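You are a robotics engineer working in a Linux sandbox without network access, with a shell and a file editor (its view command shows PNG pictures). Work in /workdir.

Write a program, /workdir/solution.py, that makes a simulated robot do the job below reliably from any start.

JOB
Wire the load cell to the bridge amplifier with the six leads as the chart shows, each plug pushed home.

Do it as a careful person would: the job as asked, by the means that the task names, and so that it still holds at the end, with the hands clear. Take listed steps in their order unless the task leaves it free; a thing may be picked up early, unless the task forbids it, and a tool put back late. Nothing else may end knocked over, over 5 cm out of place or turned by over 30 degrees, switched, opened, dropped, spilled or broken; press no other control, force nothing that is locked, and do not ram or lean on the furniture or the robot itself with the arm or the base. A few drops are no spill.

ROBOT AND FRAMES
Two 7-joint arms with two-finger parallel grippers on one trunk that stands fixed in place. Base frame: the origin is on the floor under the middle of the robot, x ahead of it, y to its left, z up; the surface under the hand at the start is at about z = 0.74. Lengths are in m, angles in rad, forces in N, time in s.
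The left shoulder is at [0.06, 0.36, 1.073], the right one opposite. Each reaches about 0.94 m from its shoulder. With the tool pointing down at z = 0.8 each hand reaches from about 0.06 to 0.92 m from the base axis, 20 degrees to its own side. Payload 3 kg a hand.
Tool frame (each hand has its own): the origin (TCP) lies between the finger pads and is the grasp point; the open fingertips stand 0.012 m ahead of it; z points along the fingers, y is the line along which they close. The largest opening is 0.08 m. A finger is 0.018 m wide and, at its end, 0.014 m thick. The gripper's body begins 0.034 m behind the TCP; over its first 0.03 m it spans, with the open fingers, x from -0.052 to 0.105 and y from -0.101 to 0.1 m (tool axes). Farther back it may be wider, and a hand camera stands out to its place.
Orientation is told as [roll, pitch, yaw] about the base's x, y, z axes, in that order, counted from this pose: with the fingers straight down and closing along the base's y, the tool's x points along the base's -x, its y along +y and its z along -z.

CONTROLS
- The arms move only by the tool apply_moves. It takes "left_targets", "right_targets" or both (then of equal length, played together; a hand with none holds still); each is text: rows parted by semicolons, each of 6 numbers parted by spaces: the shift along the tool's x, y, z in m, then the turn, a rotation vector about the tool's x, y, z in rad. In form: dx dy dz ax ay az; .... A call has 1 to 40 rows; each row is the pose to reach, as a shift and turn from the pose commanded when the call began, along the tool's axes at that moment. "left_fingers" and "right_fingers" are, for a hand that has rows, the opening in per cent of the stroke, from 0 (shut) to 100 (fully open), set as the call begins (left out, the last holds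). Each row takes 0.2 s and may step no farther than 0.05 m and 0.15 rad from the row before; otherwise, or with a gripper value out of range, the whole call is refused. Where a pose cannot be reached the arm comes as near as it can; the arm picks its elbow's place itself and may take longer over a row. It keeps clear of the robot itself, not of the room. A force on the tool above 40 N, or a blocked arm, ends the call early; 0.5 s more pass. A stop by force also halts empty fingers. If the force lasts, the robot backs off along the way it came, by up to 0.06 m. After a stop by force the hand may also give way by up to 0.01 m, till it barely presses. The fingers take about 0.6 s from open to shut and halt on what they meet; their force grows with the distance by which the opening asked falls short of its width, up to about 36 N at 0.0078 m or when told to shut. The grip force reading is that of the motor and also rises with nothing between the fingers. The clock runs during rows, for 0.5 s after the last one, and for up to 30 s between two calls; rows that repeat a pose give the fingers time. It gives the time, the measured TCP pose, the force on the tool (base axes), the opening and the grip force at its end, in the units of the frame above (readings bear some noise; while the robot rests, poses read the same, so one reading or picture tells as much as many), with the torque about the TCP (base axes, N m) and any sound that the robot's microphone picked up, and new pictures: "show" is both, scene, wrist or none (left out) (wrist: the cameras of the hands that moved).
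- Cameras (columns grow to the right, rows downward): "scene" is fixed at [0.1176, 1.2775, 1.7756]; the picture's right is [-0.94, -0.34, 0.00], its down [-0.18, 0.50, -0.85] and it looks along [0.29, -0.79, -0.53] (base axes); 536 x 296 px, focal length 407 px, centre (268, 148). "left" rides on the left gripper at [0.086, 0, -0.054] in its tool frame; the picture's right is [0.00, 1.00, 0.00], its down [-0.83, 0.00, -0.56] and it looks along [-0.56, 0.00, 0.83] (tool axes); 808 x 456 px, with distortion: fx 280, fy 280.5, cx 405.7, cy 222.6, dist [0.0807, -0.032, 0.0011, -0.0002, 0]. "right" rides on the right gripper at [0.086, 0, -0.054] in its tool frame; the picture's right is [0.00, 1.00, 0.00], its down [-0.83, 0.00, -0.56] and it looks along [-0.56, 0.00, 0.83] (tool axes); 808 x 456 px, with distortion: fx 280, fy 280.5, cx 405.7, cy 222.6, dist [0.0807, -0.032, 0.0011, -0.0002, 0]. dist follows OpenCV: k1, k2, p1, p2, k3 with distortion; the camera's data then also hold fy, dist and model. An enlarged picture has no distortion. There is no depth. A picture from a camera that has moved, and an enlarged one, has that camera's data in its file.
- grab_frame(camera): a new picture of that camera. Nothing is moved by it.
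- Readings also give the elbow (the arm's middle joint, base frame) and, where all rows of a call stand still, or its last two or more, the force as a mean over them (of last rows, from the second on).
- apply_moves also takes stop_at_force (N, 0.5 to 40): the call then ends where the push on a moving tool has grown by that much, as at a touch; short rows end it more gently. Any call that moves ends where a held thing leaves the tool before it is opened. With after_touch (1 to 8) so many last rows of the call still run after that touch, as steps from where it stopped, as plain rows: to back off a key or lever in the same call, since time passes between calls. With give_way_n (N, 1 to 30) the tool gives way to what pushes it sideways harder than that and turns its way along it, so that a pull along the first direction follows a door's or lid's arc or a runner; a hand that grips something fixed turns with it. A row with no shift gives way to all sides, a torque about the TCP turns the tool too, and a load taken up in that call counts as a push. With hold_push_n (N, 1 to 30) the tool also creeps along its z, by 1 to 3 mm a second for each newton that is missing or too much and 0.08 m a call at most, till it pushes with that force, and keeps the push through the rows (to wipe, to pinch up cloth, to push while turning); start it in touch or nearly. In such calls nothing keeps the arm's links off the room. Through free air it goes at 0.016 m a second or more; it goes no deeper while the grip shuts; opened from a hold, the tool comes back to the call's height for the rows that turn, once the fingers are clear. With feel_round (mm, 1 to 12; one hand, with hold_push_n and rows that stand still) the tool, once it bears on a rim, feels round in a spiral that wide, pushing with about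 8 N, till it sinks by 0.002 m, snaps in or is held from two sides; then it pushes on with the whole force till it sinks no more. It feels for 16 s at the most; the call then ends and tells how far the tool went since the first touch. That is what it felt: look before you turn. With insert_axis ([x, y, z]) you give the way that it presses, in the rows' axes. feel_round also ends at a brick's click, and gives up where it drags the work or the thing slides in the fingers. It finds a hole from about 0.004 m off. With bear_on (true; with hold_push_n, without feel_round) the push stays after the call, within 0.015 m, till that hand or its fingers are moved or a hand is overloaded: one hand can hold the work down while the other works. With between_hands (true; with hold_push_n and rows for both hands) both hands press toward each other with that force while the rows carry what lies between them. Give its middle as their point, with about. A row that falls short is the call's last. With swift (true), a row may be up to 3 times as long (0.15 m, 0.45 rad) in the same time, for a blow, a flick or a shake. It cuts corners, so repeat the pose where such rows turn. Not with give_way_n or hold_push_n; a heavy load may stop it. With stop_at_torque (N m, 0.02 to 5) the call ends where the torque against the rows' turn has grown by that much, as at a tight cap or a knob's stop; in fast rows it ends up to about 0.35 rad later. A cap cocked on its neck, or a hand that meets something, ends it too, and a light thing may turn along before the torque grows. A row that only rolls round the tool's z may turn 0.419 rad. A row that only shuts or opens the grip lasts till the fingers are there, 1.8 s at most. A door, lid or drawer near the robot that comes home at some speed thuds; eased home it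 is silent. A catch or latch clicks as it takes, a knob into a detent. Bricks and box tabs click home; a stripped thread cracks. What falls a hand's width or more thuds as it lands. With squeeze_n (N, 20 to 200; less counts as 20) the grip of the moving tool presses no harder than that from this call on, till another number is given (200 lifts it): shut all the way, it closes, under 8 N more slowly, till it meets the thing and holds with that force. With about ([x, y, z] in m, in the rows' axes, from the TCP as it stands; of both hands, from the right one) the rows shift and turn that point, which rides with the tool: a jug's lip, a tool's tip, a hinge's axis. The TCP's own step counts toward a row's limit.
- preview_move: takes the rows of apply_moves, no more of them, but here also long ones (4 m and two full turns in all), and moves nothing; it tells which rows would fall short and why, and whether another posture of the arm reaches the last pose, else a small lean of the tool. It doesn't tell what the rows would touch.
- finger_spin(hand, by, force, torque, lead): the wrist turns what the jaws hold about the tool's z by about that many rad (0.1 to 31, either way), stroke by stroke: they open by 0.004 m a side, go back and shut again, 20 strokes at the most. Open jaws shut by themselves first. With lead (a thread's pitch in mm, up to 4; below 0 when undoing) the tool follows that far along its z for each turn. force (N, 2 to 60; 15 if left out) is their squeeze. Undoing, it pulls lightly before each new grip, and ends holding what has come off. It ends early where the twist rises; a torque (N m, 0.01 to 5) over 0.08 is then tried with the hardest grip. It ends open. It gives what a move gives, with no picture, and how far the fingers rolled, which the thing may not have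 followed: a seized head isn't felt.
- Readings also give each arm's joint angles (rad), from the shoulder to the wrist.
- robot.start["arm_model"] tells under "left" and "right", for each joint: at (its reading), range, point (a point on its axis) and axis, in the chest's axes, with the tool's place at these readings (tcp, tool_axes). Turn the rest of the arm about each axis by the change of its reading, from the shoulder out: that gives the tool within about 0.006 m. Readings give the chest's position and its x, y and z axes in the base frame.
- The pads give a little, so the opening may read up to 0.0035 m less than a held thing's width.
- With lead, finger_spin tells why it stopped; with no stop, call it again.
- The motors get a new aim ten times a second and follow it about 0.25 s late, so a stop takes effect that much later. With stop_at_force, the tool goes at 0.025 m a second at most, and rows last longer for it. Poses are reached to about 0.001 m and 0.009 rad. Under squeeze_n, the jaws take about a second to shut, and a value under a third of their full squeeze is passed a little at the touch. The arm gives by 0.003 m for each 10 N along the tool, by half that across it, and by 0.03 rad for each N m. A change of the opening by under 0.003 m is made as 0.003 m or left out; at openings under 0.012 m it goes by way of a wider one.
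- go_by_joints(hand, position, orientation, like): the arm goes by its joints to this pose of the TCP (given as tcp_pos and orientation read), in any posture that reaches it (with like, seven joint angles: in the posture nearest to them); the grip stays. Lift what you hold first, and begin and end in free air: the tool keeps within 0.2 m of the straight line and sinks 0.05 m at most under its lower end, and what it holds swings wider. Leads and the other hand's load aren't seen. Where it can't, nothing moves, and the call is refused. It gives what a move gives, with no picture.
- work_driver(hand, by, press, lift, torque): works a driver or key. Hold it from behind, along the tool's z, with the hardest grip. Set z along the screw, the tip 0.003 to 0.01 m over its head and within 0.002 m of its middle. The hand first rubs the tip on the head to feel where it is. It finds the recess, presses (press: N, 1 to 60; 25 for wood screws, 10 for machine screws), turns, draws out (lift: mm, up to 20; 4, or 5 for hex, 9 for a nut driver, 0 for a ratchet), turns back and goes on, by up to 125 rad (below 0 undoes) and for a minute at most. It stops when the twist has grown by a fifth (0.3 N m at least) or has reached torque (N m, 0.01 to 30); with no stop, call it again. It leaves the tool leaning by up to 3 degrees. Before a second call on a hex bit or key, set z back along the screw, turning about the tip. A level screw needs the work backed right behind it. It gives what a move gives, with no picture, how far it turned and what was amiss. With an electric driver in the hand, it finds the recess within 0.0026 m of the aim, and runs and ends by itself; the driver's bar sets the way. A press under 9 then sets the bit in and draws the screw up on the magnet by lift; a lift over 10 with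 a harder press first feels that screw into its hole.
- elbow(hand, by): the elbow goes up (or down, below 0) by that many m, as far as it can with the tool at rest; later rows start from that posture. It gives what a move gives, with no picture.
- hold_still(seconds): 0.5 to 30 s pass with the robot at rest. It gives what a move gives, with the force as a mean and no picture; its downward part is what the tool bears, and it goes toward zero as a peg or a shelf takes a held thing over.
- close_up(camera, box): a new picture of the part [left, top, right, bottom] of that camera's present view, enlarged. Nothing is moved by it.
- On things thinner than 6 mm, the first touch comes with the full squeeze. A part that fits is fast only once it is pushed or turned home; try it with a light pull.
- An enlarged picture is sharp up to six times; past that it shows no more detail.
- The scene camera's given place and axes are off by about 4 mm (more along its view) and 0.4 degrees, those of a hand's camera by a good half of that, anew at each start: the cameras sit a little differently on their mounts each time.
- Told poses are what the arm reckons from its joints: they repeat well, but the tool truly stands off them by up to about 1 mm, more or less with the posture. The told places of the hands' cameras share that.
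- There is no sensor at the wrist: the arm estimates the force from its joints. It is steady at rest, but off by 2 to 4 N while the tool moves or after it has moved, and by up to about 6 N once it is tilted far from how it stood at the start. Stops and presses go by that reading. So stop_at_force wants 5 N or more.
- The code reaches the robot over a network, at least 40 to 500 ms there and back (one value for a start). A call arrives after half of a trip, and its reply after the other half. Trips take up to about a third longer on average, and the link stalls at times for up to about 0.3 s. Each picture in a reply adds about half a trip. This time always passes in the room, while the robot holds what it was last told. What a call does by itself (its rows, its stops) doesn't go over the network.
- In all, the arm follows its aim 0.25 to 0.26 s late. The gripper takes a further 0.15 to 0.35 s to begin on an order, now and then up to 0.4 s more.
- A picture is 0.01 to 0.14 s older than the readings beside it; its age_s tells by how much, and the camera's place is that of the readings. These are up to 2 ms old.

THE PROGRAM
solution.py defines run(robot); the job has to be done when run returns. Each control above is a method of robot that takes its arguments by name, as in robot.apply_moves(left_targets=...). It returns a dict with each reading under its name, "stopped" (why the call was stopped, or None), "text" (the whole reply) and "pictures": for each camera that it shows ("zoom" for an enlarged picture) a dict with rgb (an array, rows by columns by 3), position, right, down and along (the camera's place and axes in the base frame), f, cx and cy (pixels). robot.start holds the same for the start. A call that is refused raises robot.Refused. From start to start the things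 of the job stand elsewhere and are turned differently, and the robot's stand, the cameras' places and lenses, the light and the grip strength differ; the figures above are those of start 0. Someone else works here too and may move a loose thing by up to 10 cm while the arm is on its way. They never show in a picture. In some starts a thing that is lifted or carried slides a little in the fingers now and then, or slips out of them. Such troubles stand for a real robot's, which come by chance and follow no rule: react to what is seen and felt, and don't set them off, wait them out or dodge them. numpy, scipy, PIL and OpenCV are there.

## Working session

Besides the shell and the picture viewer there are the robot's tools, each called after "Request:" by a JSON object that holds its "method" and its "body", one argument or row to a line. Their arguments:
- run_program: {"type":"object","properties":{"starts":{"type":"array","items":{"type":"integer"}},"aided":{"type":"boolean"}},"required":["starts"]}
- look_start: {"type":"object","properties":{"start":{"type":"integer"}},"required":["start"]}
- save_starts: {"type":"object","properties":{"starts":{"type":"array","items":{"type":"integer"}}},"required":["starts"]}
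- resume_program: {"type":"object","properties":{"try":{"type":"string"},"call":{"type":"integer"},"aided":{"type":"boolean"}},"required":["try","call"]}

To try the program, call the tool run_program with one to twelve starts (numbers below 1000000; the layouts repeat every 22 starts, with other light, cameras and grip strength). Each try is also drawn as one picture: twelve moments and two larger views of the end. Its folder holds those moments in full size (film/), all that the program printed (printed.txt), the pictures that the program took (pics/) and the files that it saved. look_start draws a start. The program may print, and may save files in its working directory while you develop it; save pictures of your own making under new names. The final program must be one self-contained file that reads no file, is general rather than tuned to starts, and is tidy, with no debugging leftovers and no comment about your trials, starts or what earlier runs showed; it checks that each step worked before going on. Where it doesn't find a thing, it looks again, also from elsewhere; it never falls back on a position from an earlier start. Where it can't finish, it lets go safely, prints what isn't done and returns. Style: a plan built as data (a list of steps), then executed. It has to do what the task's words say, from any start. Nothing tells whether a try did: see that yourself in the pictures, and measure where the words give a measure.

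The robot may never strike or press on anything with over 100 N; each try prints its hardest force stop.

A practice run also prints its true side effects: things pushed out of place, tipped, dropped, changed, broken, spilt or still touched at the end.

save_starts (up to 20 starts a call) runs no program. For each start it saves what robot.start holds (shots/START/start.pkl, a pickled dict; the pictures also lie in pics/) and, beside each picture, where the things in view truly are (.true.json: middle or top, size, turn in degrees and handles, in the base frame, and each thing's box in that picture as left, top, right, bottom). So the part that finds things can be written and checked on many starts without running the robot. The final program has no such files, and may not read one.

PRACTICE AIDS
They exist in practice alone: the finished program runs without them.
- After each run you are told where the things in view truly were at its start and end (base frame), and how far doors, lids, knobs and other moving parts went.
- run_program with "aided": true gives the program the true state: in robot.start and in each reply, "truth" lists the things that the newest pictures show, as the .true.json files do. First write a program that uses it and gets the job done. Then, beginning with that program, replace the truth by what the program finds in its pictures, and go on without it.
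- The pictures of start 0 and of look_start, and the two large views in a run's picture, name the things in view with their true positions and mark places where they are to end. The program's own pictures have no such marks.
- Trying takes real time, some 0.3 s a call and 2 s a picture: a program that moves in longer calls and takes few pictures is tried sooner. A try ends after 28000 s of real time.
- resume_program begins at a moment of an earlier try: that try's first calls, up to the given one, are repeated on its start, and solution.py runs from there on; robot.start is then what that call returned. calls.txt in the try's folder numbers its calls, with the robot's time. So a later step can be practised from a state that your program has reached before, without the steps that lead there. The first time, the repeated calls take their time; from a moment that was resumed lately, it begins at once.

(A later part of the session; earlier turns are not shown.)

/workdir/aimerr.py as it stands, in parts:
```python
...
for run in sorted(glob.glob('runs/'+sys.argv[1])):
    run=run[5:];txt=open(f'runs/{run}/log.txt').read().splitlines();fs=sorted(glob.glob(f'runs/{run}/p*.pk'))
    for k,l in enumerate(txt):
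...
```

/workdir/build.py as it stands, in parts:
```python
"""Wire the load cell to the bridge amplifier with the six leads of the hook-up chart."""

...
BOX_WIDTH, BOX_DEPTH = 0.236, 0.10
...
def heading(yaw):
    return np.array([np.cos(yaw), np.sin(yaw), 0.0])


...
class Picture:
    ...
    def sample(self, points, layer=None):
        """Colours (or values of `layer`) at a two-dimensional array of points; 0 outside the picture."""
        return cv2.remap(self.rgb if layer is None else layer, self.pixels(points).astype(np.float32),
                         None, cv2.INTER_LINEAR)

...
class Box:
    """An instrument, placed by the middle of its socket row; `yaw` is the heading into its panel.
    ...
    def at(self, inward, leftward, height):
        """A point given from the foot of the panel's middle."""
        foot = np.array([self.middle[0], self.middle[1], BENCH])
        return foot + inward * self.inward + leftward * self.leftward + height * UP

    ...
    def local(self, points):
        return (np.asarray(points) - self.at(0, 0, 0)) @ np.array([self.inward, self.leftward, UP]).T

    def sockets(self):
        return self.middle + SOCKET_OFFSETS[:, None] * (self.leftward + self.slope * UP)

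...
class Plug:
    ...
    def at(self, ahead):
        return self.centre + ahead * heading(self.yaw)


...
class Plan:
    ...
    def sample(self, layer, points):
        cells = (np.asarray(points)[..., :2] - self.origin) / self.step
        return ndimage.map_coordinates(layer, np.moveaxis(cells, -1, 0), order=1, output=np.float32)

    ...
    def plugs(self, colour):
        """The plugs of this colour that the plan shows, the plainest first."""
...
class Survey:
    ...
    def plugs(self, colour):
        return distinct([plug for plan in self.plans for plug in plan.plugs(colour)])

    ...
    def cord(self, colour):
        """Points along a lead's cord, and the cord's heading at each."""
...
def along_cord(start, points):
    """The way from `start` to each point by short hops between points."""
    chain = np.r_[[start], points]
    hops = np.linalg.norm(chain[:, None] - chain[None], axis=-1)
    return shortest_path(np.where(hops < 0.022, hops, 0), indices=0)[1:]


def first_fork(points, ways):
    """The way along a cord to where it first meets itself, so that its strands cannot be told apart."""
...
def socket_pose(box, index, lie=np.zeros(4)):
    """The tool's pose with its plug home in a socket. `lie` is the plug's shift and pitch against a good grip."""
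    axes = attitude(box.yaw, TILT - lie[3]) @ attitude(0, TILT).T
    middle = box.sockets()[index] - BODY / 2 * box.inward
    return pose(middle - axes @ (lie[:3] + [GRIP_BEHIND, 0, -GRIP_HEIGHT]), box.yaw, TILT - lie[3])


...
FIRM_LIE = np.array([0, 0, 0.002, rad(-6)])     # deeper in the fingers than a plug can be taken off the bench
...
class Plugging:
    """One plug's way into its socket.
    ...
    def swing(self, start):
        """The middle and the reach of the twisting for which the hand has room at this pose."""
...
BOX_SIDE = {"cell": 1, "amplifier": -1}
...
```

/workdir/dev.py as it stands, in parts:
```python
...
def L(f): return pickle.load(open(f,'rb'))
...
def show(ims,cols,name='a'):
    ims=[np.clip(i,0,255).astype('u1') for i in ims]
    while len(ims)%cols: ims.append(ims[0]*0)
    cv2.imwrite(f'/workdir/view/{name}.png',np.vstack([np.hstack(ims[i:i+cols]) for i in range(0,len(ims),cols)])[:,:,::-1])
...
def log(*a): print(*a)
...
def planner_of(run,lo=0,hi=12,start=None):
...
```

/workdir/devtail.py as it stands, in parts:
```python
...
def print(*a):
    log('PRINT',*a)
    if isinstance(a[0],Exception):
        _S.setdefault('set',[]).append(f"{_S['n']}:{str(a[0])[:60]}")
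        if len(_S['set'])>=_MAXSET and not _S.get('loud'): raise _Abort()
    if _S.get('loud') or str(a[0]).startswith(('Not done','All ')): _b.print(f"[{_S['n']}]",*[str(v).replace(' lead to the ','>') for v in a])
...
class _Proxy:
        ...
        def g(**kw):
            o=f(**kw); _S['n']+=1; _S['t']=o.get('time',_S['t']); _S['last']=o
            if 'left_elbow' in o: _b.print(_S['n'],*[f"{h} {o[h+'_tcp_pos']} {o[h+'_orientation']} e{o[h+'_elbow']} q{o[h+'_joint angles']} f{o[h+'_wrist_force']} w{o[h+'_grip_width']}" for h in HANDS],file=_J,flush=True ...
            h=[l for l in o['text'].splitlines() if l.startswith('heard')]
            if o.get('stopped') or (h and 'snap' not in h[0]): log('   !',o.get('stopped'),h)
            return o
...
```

```bash
cd /workdir && cat > /tmp/p4.py <<'E'
from dev import *
def along_strand(plug, points, yaws):
    chain, ways = np.r_[[plug.at(-0.022)], points], np.array([heading(yaw) for yaw in (plug.yaw, *yaws)])
    steps = chain[:, None] - chain[None]
    hops = np.linalg.norm(steps, axis=-1)
    askew = np.linalg.norm(np.cross(steps, ways), axis=-1)
    smooth = (hops < 0.024) & (np.maximum(askew, askew.T) < 0.0015 + 0.4 * hops) & (abs(ways @ ways.T) > 0.7)
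    on_plug = np.linalg.norm(chain[:, None] - np.linspace(plug.at(-0.012), plug.at(0.025), 8), axis=-1).min(1) < 0.008
    return 0.022 + shortest_path(np.where(smooth & ~on_plug & ~on_plug[:, None], hops, 0), indices=0)[1:]
cases=[('051_start26',395,'?'),('054_start120',455,'?'),('054_start131',283,'?'),('060_start137',179,'?'),('060_start147',542,'?'),('060_start153',348,'?'),('060_start153',697,'?'),('064_start159',241,'?'),('064_start171',252,'?'),('064_start171',313,'?'),('064_start171',491,'?'),('051_start30',86,'?')]
import re
ims=[]
for run,n,_ in cases:
    t=open(f'runs/{run}/log.txt').read()
    m=re.search(rf'\[{n} \d+s\] (?:clear|red|blue|green|white|yellow|black) \[<(\w+) ([-.\d]+),([-.\d]+)',t)
    c=m[1];g=re.search(rf'\[{n} \d+s\] relocate <\w+ ([-.\d]+),([-.\d]+)',t)
    pl,ps=planner_of(run,n-1,n);sv=pl.survey
    plug=min(sv.plugs(c)[:3],key=lambda p:np.linalg.norm(p.centre[:2]-[float(m[2]),float(m[3])]))
    pts,yaws=sv.cord(c)
    loose=along_cord(plug.centre,pts);strict=along_strand(plug,pts,yaws)
    r=0.0006
    X,Y=np.meshgrid(plug.centre[0]+np.arange(0.13,-0.13,-r),plug.centre[1]+np.arange(0.13,-0.13,-r),indexing='ij')
    G=np.stack([X,Y,X*0+0.745],-1)
    im=np.where((Y>0)[...,None],ps[0].sample(G),ps[1].sample(G)).astype('u1').copy()
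    px=lambda p:(int((plug.centre[1]+0.13-p[1])/r),int((plug.centre[0]+0.13-p[0])/r))
    f=first_fork(pts,strict)
    for p,a,b in zip(pts,loose,strict):
        if np.isfinite(b): cv2.circle(im,px(p),2,(255,0,255) if b<f else (255,128,0),-1)
    cv2.circle(im,px([float(g[1]),float(g[2])]),9,(0,255,255),1)
    cv2.putText(im,f'{run} {n} {c} fork {first_fork(pts,loose):.2f}>{f:.2f}',(5,20),0,0.55,(255,0,255),2);ims.append(im)
show(ims,4)
E
python /tmp/p4.py
```

```text
Traceback (most recent call last):
  File "/tmp/p4.py", line 18, in <module>
    plug=min(sv.plugs(c)[:3],key=lambda p:np.linalg.norm(p.centre[:2]-[float(m[2]),float(m[3])]))
ValueError: min() iterable argument is empty
```

View /workdir/view/a.png

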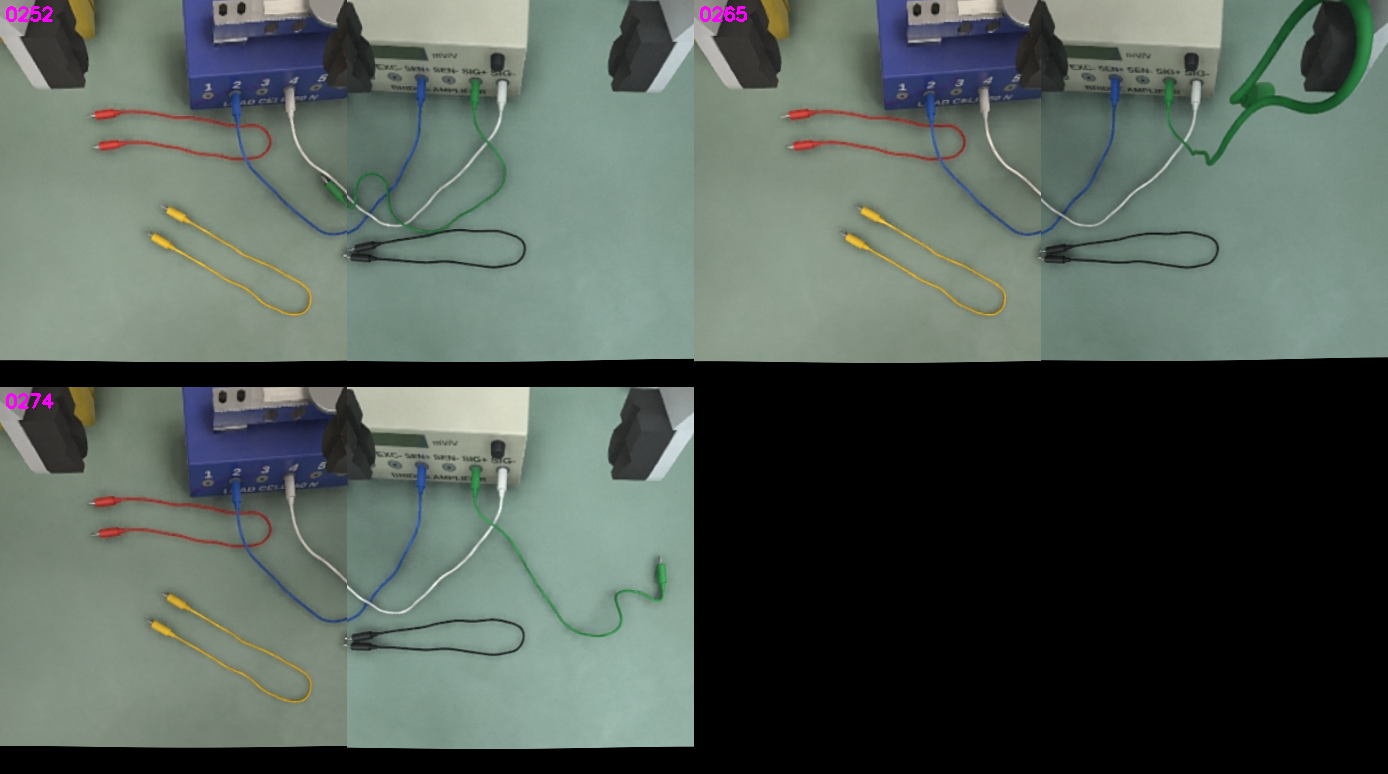

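```bash
cd /workdir && sed -i 's/planner_of(run,n-1,n)/planner_of(run,n-7,n)/' /tmp/p4.py && python /tmp/p4.py && echo ok
```

```text
ok
```

View /workdir/view/a.png

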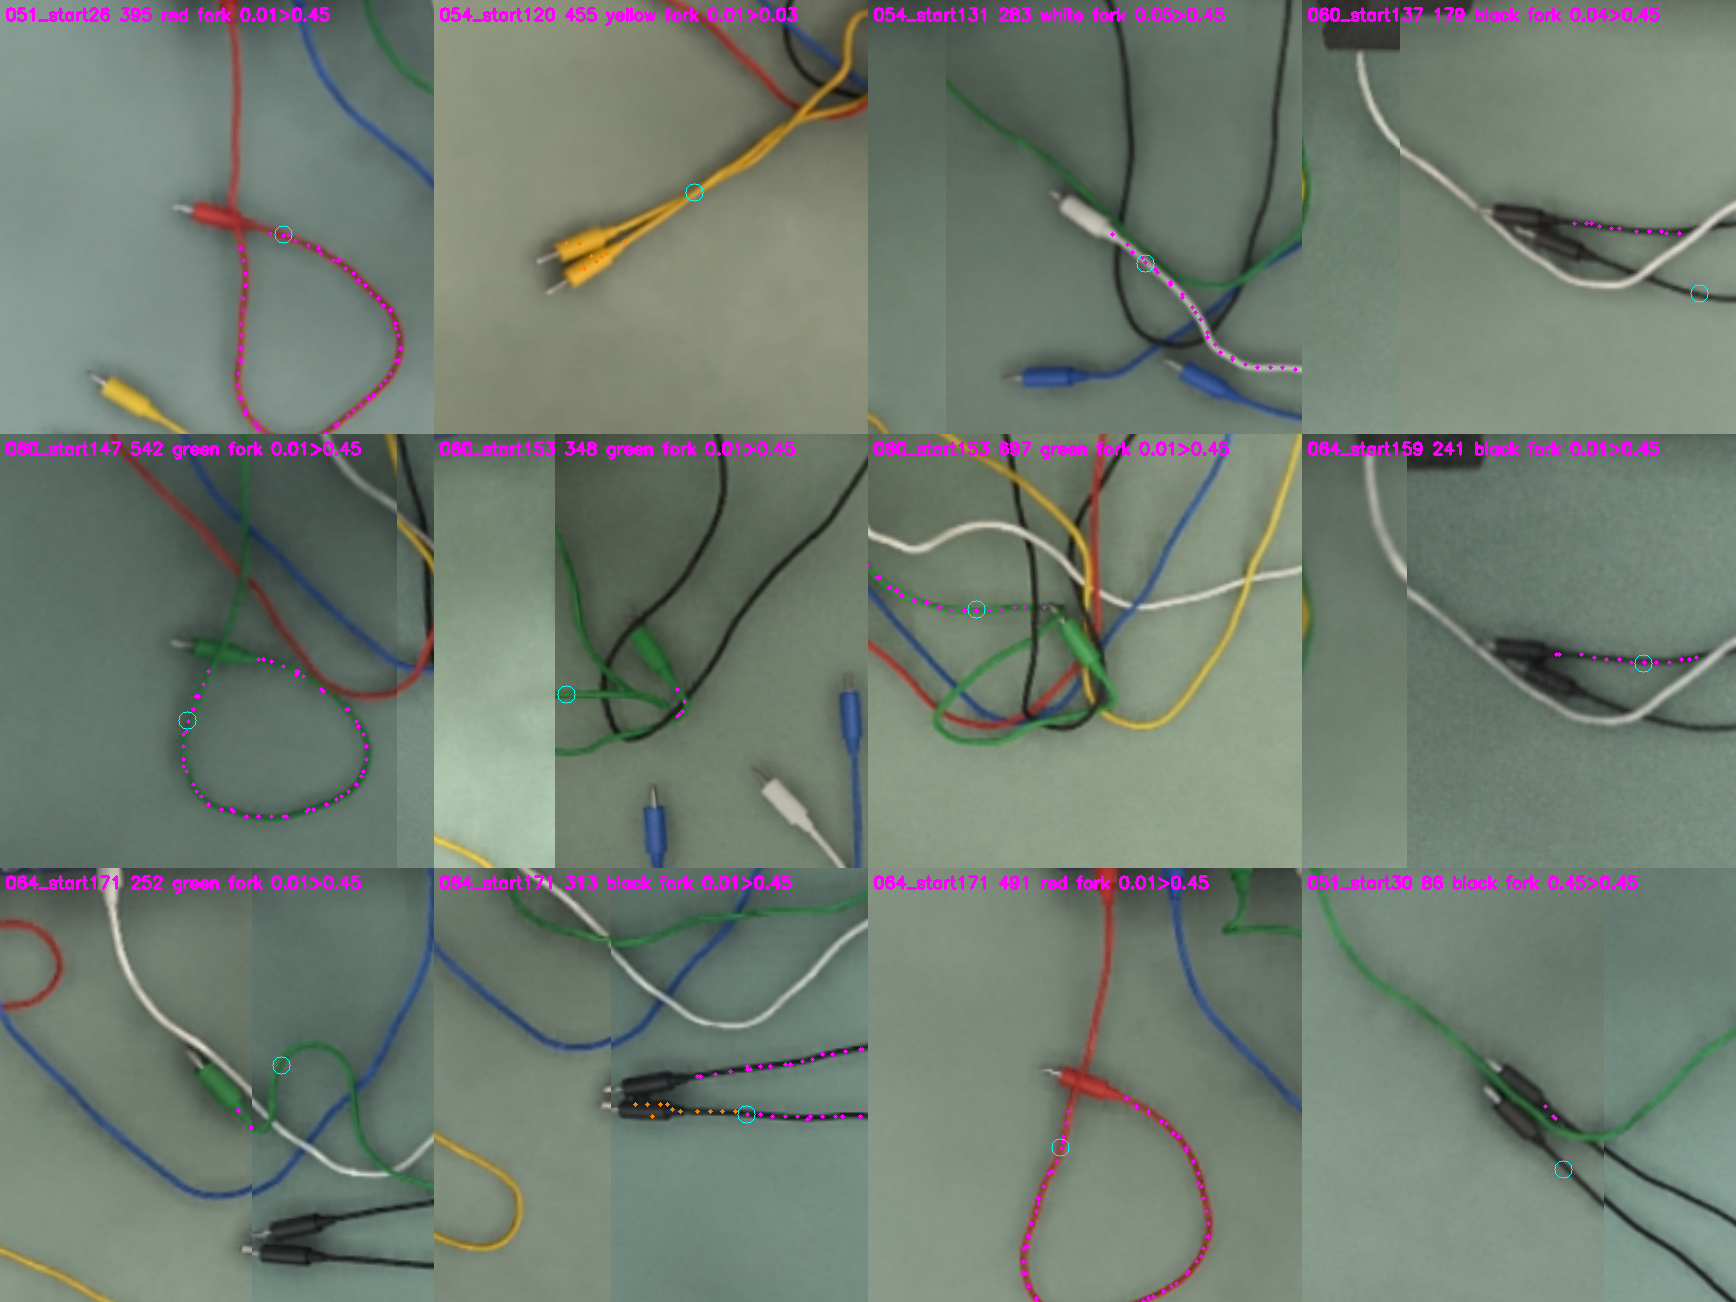

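```bash
cd /workdir && cat > /tmp/p5.py <<'E'
from dev import *
import os
seen=set()
class H:
    heard=''
    def force(s,h): return np.zeros(3)
for r in sorted(glob.glob('runs/0[56]*_start*'),reverse=True):
    i=int(r.split('start')[1])%22
    fs=sorted(glob.glob(r+'/p*look_at*.pk'))
    if i in seen or len(fs)<20: continue
    seen.add(i)
    b0={k:Box(**v) for k,v in L(fs[0])['boxes'].items()};b1={k:Box(**v) for k,v in L(fs[-1])['boxes'].items()}
    out=[]
    for name,index,other in (('amplifier',0,'cell'),('cell',5,'amplifier')):
        row=[]
        box,near=b0[name],b0[other]
        ahead=-box.local(near.at(0,BOX_SIDE[name]*BOX_WIDTH/2,0))[0]
        for d in (0,0.005,0.01,0.015,0.02,0.03):
            bs=dict(b0);bs[name]=replace(box,middle=box.middle+d*box.inward,filled=frozenset(range(6)));bs[other]=replace(near,filled=frozenset(range(6)))
            m,a=Plugging(H(),'right',bs,name,index).swing(socket_pose(bs[name],index,FIRM_LIE))
            row.append(f'{np.degrees(m):.0f}~{np.degrees(a):.0f}')
        out.append(f'{name[:4]} ahead {ahead*1000:4.0f} moved {box.local(b1[name].sockets()[index])[0]*1000:4.1f} '+' '.join(f'{s:>6}' for s in row))
    print(f'{i:2d}',*out,sep=' | ')
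E
python /tmp/p5.py | sort -n
```

```text
 0 | ampl ahead  -11 moved  1.5   0~11   0~11   0~11   0~11   0~11   0~11 | cell ahead   12 moved -0.9   0~11   0~11  -2~11  -11~6  -17~0    0~0
 1 | ampl ahead   14 moved  0.3   0~11   0~11   2~11    8~7    9~6   12~3 | cell ahead  -11 moved -0.7   0~11   0~11   0~11   0~11   0~11   0~11
 2 | ampl ahead   23 moved  1.0   0~11    8~9    9~8   11~6   13~4   16~1 | cell ahead  -21 moved -1.5   0~11   0~11   0~11   0~11   0~11   0~11
 3 | ampl ahead    2 moved  0.3   0~11   4~11   4~11    9~8    9~8   12~5 | cell ahead    8 moved -1.0  -4~11  -4~11  -15~2  -16~1    0~0    0~0
 4 | ampl ahead   -9 moved  0.2   0~11   0~11   0~11   0~11   0~11   0~11 | cell ahead   11 moved -0.4   0~11   0~11   0~11  -17~0    0~0    0~0
 5 | ampl ahead   11 moved  0.1   0~11   0~11   2~11    8~7    8~7   11~4 | cell ahead  -10 moved -2.4   0~11   0~11   0~11   0~11   0~11   0~11
 6 | ampl ahead   -2 moved  0.0   0~11   0~11   0~11   0~11   0~11    8~9 | cell ahead    3 moved -1.7   0~11   0~11   0~11   0~11   0~11    0~0
 7 | ampl ahead  -11 moved -0.8   0~11   0~11   0~11   0~11   0~11   0~11 | cell ahead   11 moved -3.1   0~11   0~11   0~11  -2~11  -17~0    0~0
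 8 | ampl ahead   12 moved -0.6   4~11    8~9    9~8   10~7   12~5   14~3 | cell ahead   -1 moved -1.0   0~11   0~11  -4~11  -6~11  -15~2    0~0
 9 | ampl ahead    3 moved  0.6   0~11   0~11   2~11    8~9    8~9   11~6 | cell ahead   -0 moved -0.7   0~11   0~11   0~11  -2~11  -16~1    0~0
10 | ampl ahead   14 moved -0.2   0~11   0~11    8~9    8~9   10~7   12~5 | cell ahead   -7 moved -1.5   0~11   0~11   0~11   0~11   0~11  -14~3
11 | ampl ahead   28 moved  0.1    8~9    8~9   11~6   11~6   13~4   15~2 | cell ahead  -27 moved -0.5   0~11   0~11   0~11   0~11   0~11   0~11
12 | ampl ahead    2 moved -1.9   0~11   0~11   2~11    9~8    9~8   12~5 | cell ahead   12 moved -0.1  -6~11  -14~3  -16~1  -17~0    0~0    0~0
13 | ampl ahead   -4 moved -0.3   0~11   0~11   0~11   0~11   0~11   2~11 | cell ahead    4 moved -1.7   0~11   0~11   0~11   0~11  -2~11    0~0
14 | ampl ahead   -7 moved  1.4   0~11   0~11   0~11   0~11   2~11    8~9 | cell ahead   11 moved -1.3   0~11  -4~11  -16~1    0~0    0~0    0~0
15 | ampl ahead    2 moved -0.2   0~11   0~11   4~11    8~7    8~7   10~5 | cell ahead    1 moved -0.1   0~11   0~11   0~11   -8~9  -16~1    0~0
16 | ampl ahead  -11 moved -0.4   0~11   0~11   0~11   0~11   0~11   0~11 | cell ahead   10 moved -0.5   0~11   0~11   0~11  -2~11    0~0    0~0
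17 | ampl ahead   14 moved -0.2   0~11   4~11    8~9   10~7   10~7   14~3 | cell ahead  -11 moved -1.2   0~11   0~11   0~11   0~11   0~11  -2~11
18 | ampl ahead   -3 moved  1.7   0~11   0~11   0~11   0~11   0~11    8~9 | cell ahead    7 moved  0.3   0~11   0~11   0~11  -2~11  -17~0    0~0
19 | ampl ahead  -15 moved  1.2   0~11   0~11   0~11   0~11   0~11   0~11 | cell ahead   10 moved  0.5   0~11   0~11   0~11   0~11    0~0    0~0
20 | ampl ahead    6 moved  0.6   0~11   0~11   0~11    9~8    9~8   11~6 | cell ahead   -1 moved -1.7   0~11   0~11   0~11   0~11  -4~11    0~0
21 | ampl ahead   -1 moved  5.6   0~11   0~11   4~11    8~9    8~9   10~7 | cell ahead   11 moved  0.7  -4~11  -14~3  -16~1    0~0    0~0    0~0
```

```bash
cd /workdir && grep -H "inspect" runs/05[14]_start*/log.txt runs/06[04]_start*/log.txt | awk '$4!=$5 || $5!=$6-$7' | cut -c6-100; echo; cat runs/05[14]_start*/log.txt runs/06[04]_start*/log.txt | grep -c SNAP;  grep -H " NO " runs/05[14]_start*/log.txt runs/06[04]_start*/log.txt | cut -c6-260 | sed 's/log.txt//'
```

```text
060_start153/log.txt:[252 575s] inspect 2 1 1 0

473
051_start23/:[493 1024s]   push 10.0:-0 8.3:1 7.0:2 5.3:5 2.9:4 1.3:4 -0.2:9 -0.9:3 -1.7:7 -2.9:11 -3.8:3 -4.5:10 -5.2:5 NO [ 4.6 -1.4  3.6] -0.0005
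051_start26/:[162 350s]   push 10.7:1 10.2:3 8.4:8 6.6:4(2~11) 5.1:2(2~11) 3.9:6(2~11) 3.3:9(2~11) 2.9:4(2~11) 2.0:9 1.6:9 1.1:10 0.7:6 -0.3:12 -0.9:6 -2.0:7(0~1) NO [ 7.5 -0.7  2. ] -0.0008
051_start27/:[215 454s]   push 11.4:1 10.1:3(0~9) 8.2:5(0~9) 5.9:3(0~9) 4.9:7(0~9) 4.1:9(0~9) 3.2:9(0~9) 2.7:6(0~9) 2.0:8(0~9) 1.2:9(-0~0) NO [8.7 1.2 1.1] 0.0
051_start38/:[302 634s]   push 11.3:4 10.4:6(1~8) 9.9:8(1~8) 7.4:5(0~9) 6.0:6(0~9) 5.5:11(0~9) 5.1:7(0~9) 4.5:6(0~9) 4.1:10(0~9) 3.6:10(0~9) 3.0:7(1~10) 2.5:9(1~10) 2.0:6(0~9) 1.1:10(0~1) NO [10.1 -2.1  1.2] -0.0004
054_start110/:[196 417s]   push 11.6:2(0~7) 10.1:1(0~7) 8.5:4(0~7) 5.8:3(0~7) 4.8:4(0~7) 3.6:6(0~7) 1.9:6(0~0) NO [ 6.  -1.1 -0.6] -0.0001
054_start113/:[422 1016s]   push 13.5:4 13.4:10 NO [10.1 -0.5  0.7] 0.0009
054_start119/:[411 930s]   push 11.0:0 9.9:3 8.2:4 5.5:5 4.3:7 3.8:7 3.1:8 2.3:12(-6~11) 2.4:6 2.1:10(-4~11) 1.5:7(-8~9) 0.7:10(-13~4) -0.6:2(-14~3) NO [1.9 1.4 2.4] -0.0008
054_start122/:[386 916s]   push 11.9:2 10.9:3 9.3:4 6.4:5(-10~9) 5.1:8(-11~8) 4.0:8(-13~6) 3.7:7(-12~7) 2.9:11(-14~5) 2.6:6(-14~5) 1.9:11(-14~3) NO [10.5  1.6  3.1] -0.0004
054_start123/:[239 524s]   push 11.2:1 9.9:2 8.1:4 5.5:3 4.6:6 3.7:7 3.2:8 2.6:9 2.2:10 1.6:5 1.1:10 0.6:9 -0.3:6 -1.2:8 -1.9:11 -2.4:5(-5~6) -3.0:11(-5~0) NO [11.1  1.  -3.9] -0.0004
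054_start131/:[485 1051s]   push 10.8:0 9.5:1 7.6:2 5.8:4 4.4:8 3.7:7 3.1:5 0.8:5 -0.5:10 -1.8:6 -2.6:8 -3.9:7 -4.7:7 -5.8:7 NO [ 7.1  1.4 -3.8] -0.0006
060_start135/:[246 592s]   push 11.6:1 10.5:3 9.4:6 7.7:5 5.6:8 4.7:7 4.1:7 3.2:8 2.5:10 2.0:9 1.5:9 1.2:7 0.8:10 0.2:7 -0.3:10 -0.7:13 -0.9:7 -1.3:12 -1.5:4 -1.8:9 -2.1:7 -2.3:12 NO [ 7.1 -1.  -6.1] 0.0008
060_start137/:[331 798s]   push 11.7:0 9.9:3 8.3:5 5.8:4 4.5:7 3.5:6 2.4:11 2.0:3 1.1:11 0.6:5 0.1:10 -0.5:6 -1.1:9 -2.0:8 -2.6:8 -3.5:8 -4.6:7 -5.8:9 NO [9.2 0.4 1.4] -0.0005
060_start137/:[516 1253s]   push 12.3:6 11.8:7 NO [ 7.2 -1.5 -2.6] 0.0003
060_start141/:[140 329s]   push 11.4:1 9.5:3 7.5:2 5.5:2 4.2:7 3.2:8 2.1:5 0.7:8 -0.7:6 -2.3:8(-0~0) NO [ 7.9 -0.6  0.7] -0.0006
060_start143/:[417 939s]   push 11.2:1 9.6:3 7.4:3 5.2:2 3.3:3 2.4:7 1.5:7 0.3:10 -0.2:8(0~1) NO [7.8 0.3 0. ] -0.0003
060_start144/:[289 620s]   push 10.6:1 9.5:3(-6~11) 6.8:-1(-11~8) 5.5:5(-13~6) 4.4:8(-15~4) 4.0:9(-15~4) 3.2:4(-16~3) NO [ 3.6 -0.5  3.8] -0.0001
060_start151/:[375 881s]   push 11.4:-0 10.2:2 8.4:4 7.2:6 4.9:5 3.5:8 2.7:6 1.7:11 1.1:6 0.5:10 -0.1:7 -0.6:12 -1.4:4 -2.3:9 -2.9:8 -3.8:10 -4.3:5 -4.9:9 -5.8:9 NO [ 9.   0.1 -5.8] -0.0006
060_start151/:[438 1038s]   push 12.1:3 10.2:2 9.4:4 7.1:4(0~7) 5.1:6(0~9) 4.0:9(0~9) 3.4:5(1~10) 2.6:9(1~10) 1.5:6 0.7:8 -0.3:9(4~7) -0.8:6(0~1) NO [ 6.5 -1.3  2.2] -0.001
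060_start151/:[583 1376s]   push 11.4:1 10.0:4 8.7:7 7.4:9 6.5:6 4.9:5 4.2:10 3.5:9 3.2:8 2.7:10 2.4:10 2.4:8 2.1:11 1.7:7 1.3:9 1.0:10 0.9:8 0.8:9(-2~11) 0.7:7(-2~11) 0.3:12(-2~11) -0.1:6 -0.7:10 NO [ 6.6 -0.5  6.2] 0.0003
060_start153/:[191 442s]   push 11.4:4 10.8:6 10.0:9 7.2:7 6.3:3 5.4:6 4.2:11 3.5:5 2.8:9 2.2:7 1.7:8 1.0:8 0.5:9 0.2:4 -0.7:11 -1.3:7 -2.0:8 -2.8:10 -3.1:10 -3.0:5 -3.4:9 -3.9:9 NO [ 8.9  0.3 -0.8] -0.0004
060_start153/:[208 481s]   push 4.5:3 3.8:9 2.9:7 1.4:7 0.7:5 -0.5:11 -1.2:5 -2.0:9 -2.7:7 -3.6:9 -4.8:5 -5.6:9 NO [9.2 0.5 1.1] -0.0003
060_start153/:[225 518s]   push 4.1:3 3.4:5 2.2:11 1.3:4 0.4:10 -0.4:4 -1.2:8 -1.9:10 -2.5:6 -3.8:5 -4.8:10 -5.7:5 NO [5.5 0.5 2.4] -0.0002
060_start153/:[244 558s]   push 3.5:-3 4.3:4 3.6:9 3.0:6 1.7:9 1.2:8 0.7:9 -0.7:6 -2.5:8 -2.9:8 -3.4:8 -3.7:8 -4.8:8 -5.3:10 NO [10.1 -1.   3.7] -0.001
064_start159/:[187 462s]   push 10.9:2 9.5:4 6.9:3 4.9:4 3.7:3 1.8:4 0.3:8 -0.8:6 -2.6:7 -3.8:6 -5.2:5 NO [4.7 0.7 1.6] -0.0002
064_start171/:[92 217s]   push 11.6:3 10.3:7 NO [ 7.5  0.8 -0.2] 0.0005
064_start171/:[121 279s]   push 11.8:4 10.5:6 9.7:9 7.7:4 5.8:3 4.8:9 4.4:4 3.4:8 2.5:7 1.8:9 0.7:9 0.1:7 -1.1:10 -1.6:8 -2.2:8 -3.1:10 -3.7:8 -4.1:6 -4.9:9 -5.4:11 NO [10.6  2.  -7.6] 0.0001
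```

```bash
cd /workdir && awk '{n=substr($1,2)+0; if(n>=130&&n<=290)print}' runs/060_start153/log.txt | cut -c1-220; ls runs/060_start153/p0{1[5-9],2[0-8]}*.pk | xargs -n1 basename | tr '\n' ' '; cat tgap.py
```

```text
[148 357s]   push 11.8:-0 10.7:2 9.2:5 6.6:4(-8~11) 5.1:8(-12~11) 4.6:7(-13~10) 4.1:9(-13~10) 3.5:9(-15~8) 3.1:9(-16~7) 2.9:7(-15~8) 2.4:11(-17~6) 2.2:10(-16~7) 1.9:8(-17~6) 1.6:8(-17~6) 1.1:12(-18~5) 1.0:9(-18~5) 0.7:8(
[153 363s] black [<black 0.602,-0.270 47d s0.62>]
[153 363s] direct amplifier <right 0.596,-0.277 67d/30 cost 4.87 tail 0.00 > 
[164 388s] lie [ 1.5  0.  -2.  -0. ] 0.7473
[191 442s]   push 11.4:4 10.8:6 10.0:9 7.2:7 6.3:3 5.4:6 4.2:11 3.5:5 2.8:9 2.2:7 1.7:8 1.0:8 0.5:9 0.2:4 -0.7:11 -1.3:7 -2.0:8 -2.8:10 -3.1:10 -3.0:5 -3.4:9 -3.9:9 NO [ 8.9  0.3 -0.8] -0.0004
[208 481s]   push 4.5:3 3.8:9 2.9:7 1.4:7 0.7:5 -0.5:11 -1.2:5 -2.0:9 -2.7:7 -3.6:9 -4.8:5 -5.6:9 NO [9.2 0.5 1.1] -0.0003
[225 518s]   push 4.1:3 3.4:5 2.2:11 1.3:4 0.4:10 -0.4:4 -1.2:8 -1.9:10 -2.5:6 -3.8:5 -4.8:10 -5.7:5 NO [5.5 0.5 2.4] -0.0002
[244 558s]   push 3.5:-3 4.3:4 3.6:9 3.0:6 1.7:9 1.2:8 0.7:9 -0.7:6 -2.5:8 -2.9:8 -3.4:8 -3.7:8 -4.8:8 -5.3:10 NO [10.1 -1.   3.7] -0.001
[246 561s] trouble the black plug did not go home
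[246 561s] PRINT the black plug did not go home
[248 567s] untwist right [ 0.6457 -0.2946  0.9498 -0.0692  0.438   0.0018]
[252 575s] box amplifier [ 0.0025  0.0021 -0.0005] -1.4451
[252 575s] inspect 2 1 1 0
[265 600s]   push 3.6:-4 3.5:2 3.1:11 2.4:6 1.6:9 1.1:6 SNAP [ 6.2 -2.2  2.1] 0.0
[273 609s] green [<green 0.562,-0.120 159d s0.75>, <green 0.708,-0.180 -151d s0.71>]
[273 609s] direct cell <right 0.571,-0.123 159d/30 cost 0.16 tail 0.00 > 
[278 621s] landing <green 0.572,-0.048 -58d s0.06>
[287 656s] lie [-3.6 -0.   0.4  0.2] 0.7514
p0152_plans_l.pk p0153_plans_r.pk p0155_aim_rz.pk p0161_look_at_r.pk p0164_lie_lz.pk p0165_look_at_r.pk p0251_find_instruments_l.pk p0252_find_instruments_r.pk p0254_look_at_r.pk p0269_plans_l.pk p0270_plans_r.pk p0272_plans_l.pk p0273_plans_r.pk p0275_aim_rz.pk p0284_look_at_r.pk p0287_lie_lz.pk p0288_look_at_r.pk from dev import *
def tbox(t,name):
    for x in t:
        if ('load cell' in x['name'] if name=='cell' else 'amplifier' in x['name']) and 'size' in x: return x
for f in sys.argv[1:]:
    for g in sorted(glob.glob(f)):
        d=L(g);t=d['truth'] or []
        o=[]
        for x in t:
            if x['name'].endswith('plug') and x['centre'][2]>0.77:
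                for k,v in d['boxes'].items():
                    b=Box(**v);l=b.local(np.array(x['centre']))
                    i=abs(SOCKET_OFFSETS-l[1]).argmin()
                    if abs(l[0])<0.04 and abs(SOCKET_OFFSETS[i]-l[1])<0.01:
                        o.append(f"{x['name'][:-5]}>{k[0]}{i} x{l[0]*1000:.1f} y{(l[1]-SOCKET_OFFSETS[i])*1000:.1f} z{(l[2]-0.04)*1000:.1f} t{x.get('tilt')}")
        print(g.split('/')[-2][4:],g.split('/')[-1][1:12],' | '.join(o))
```

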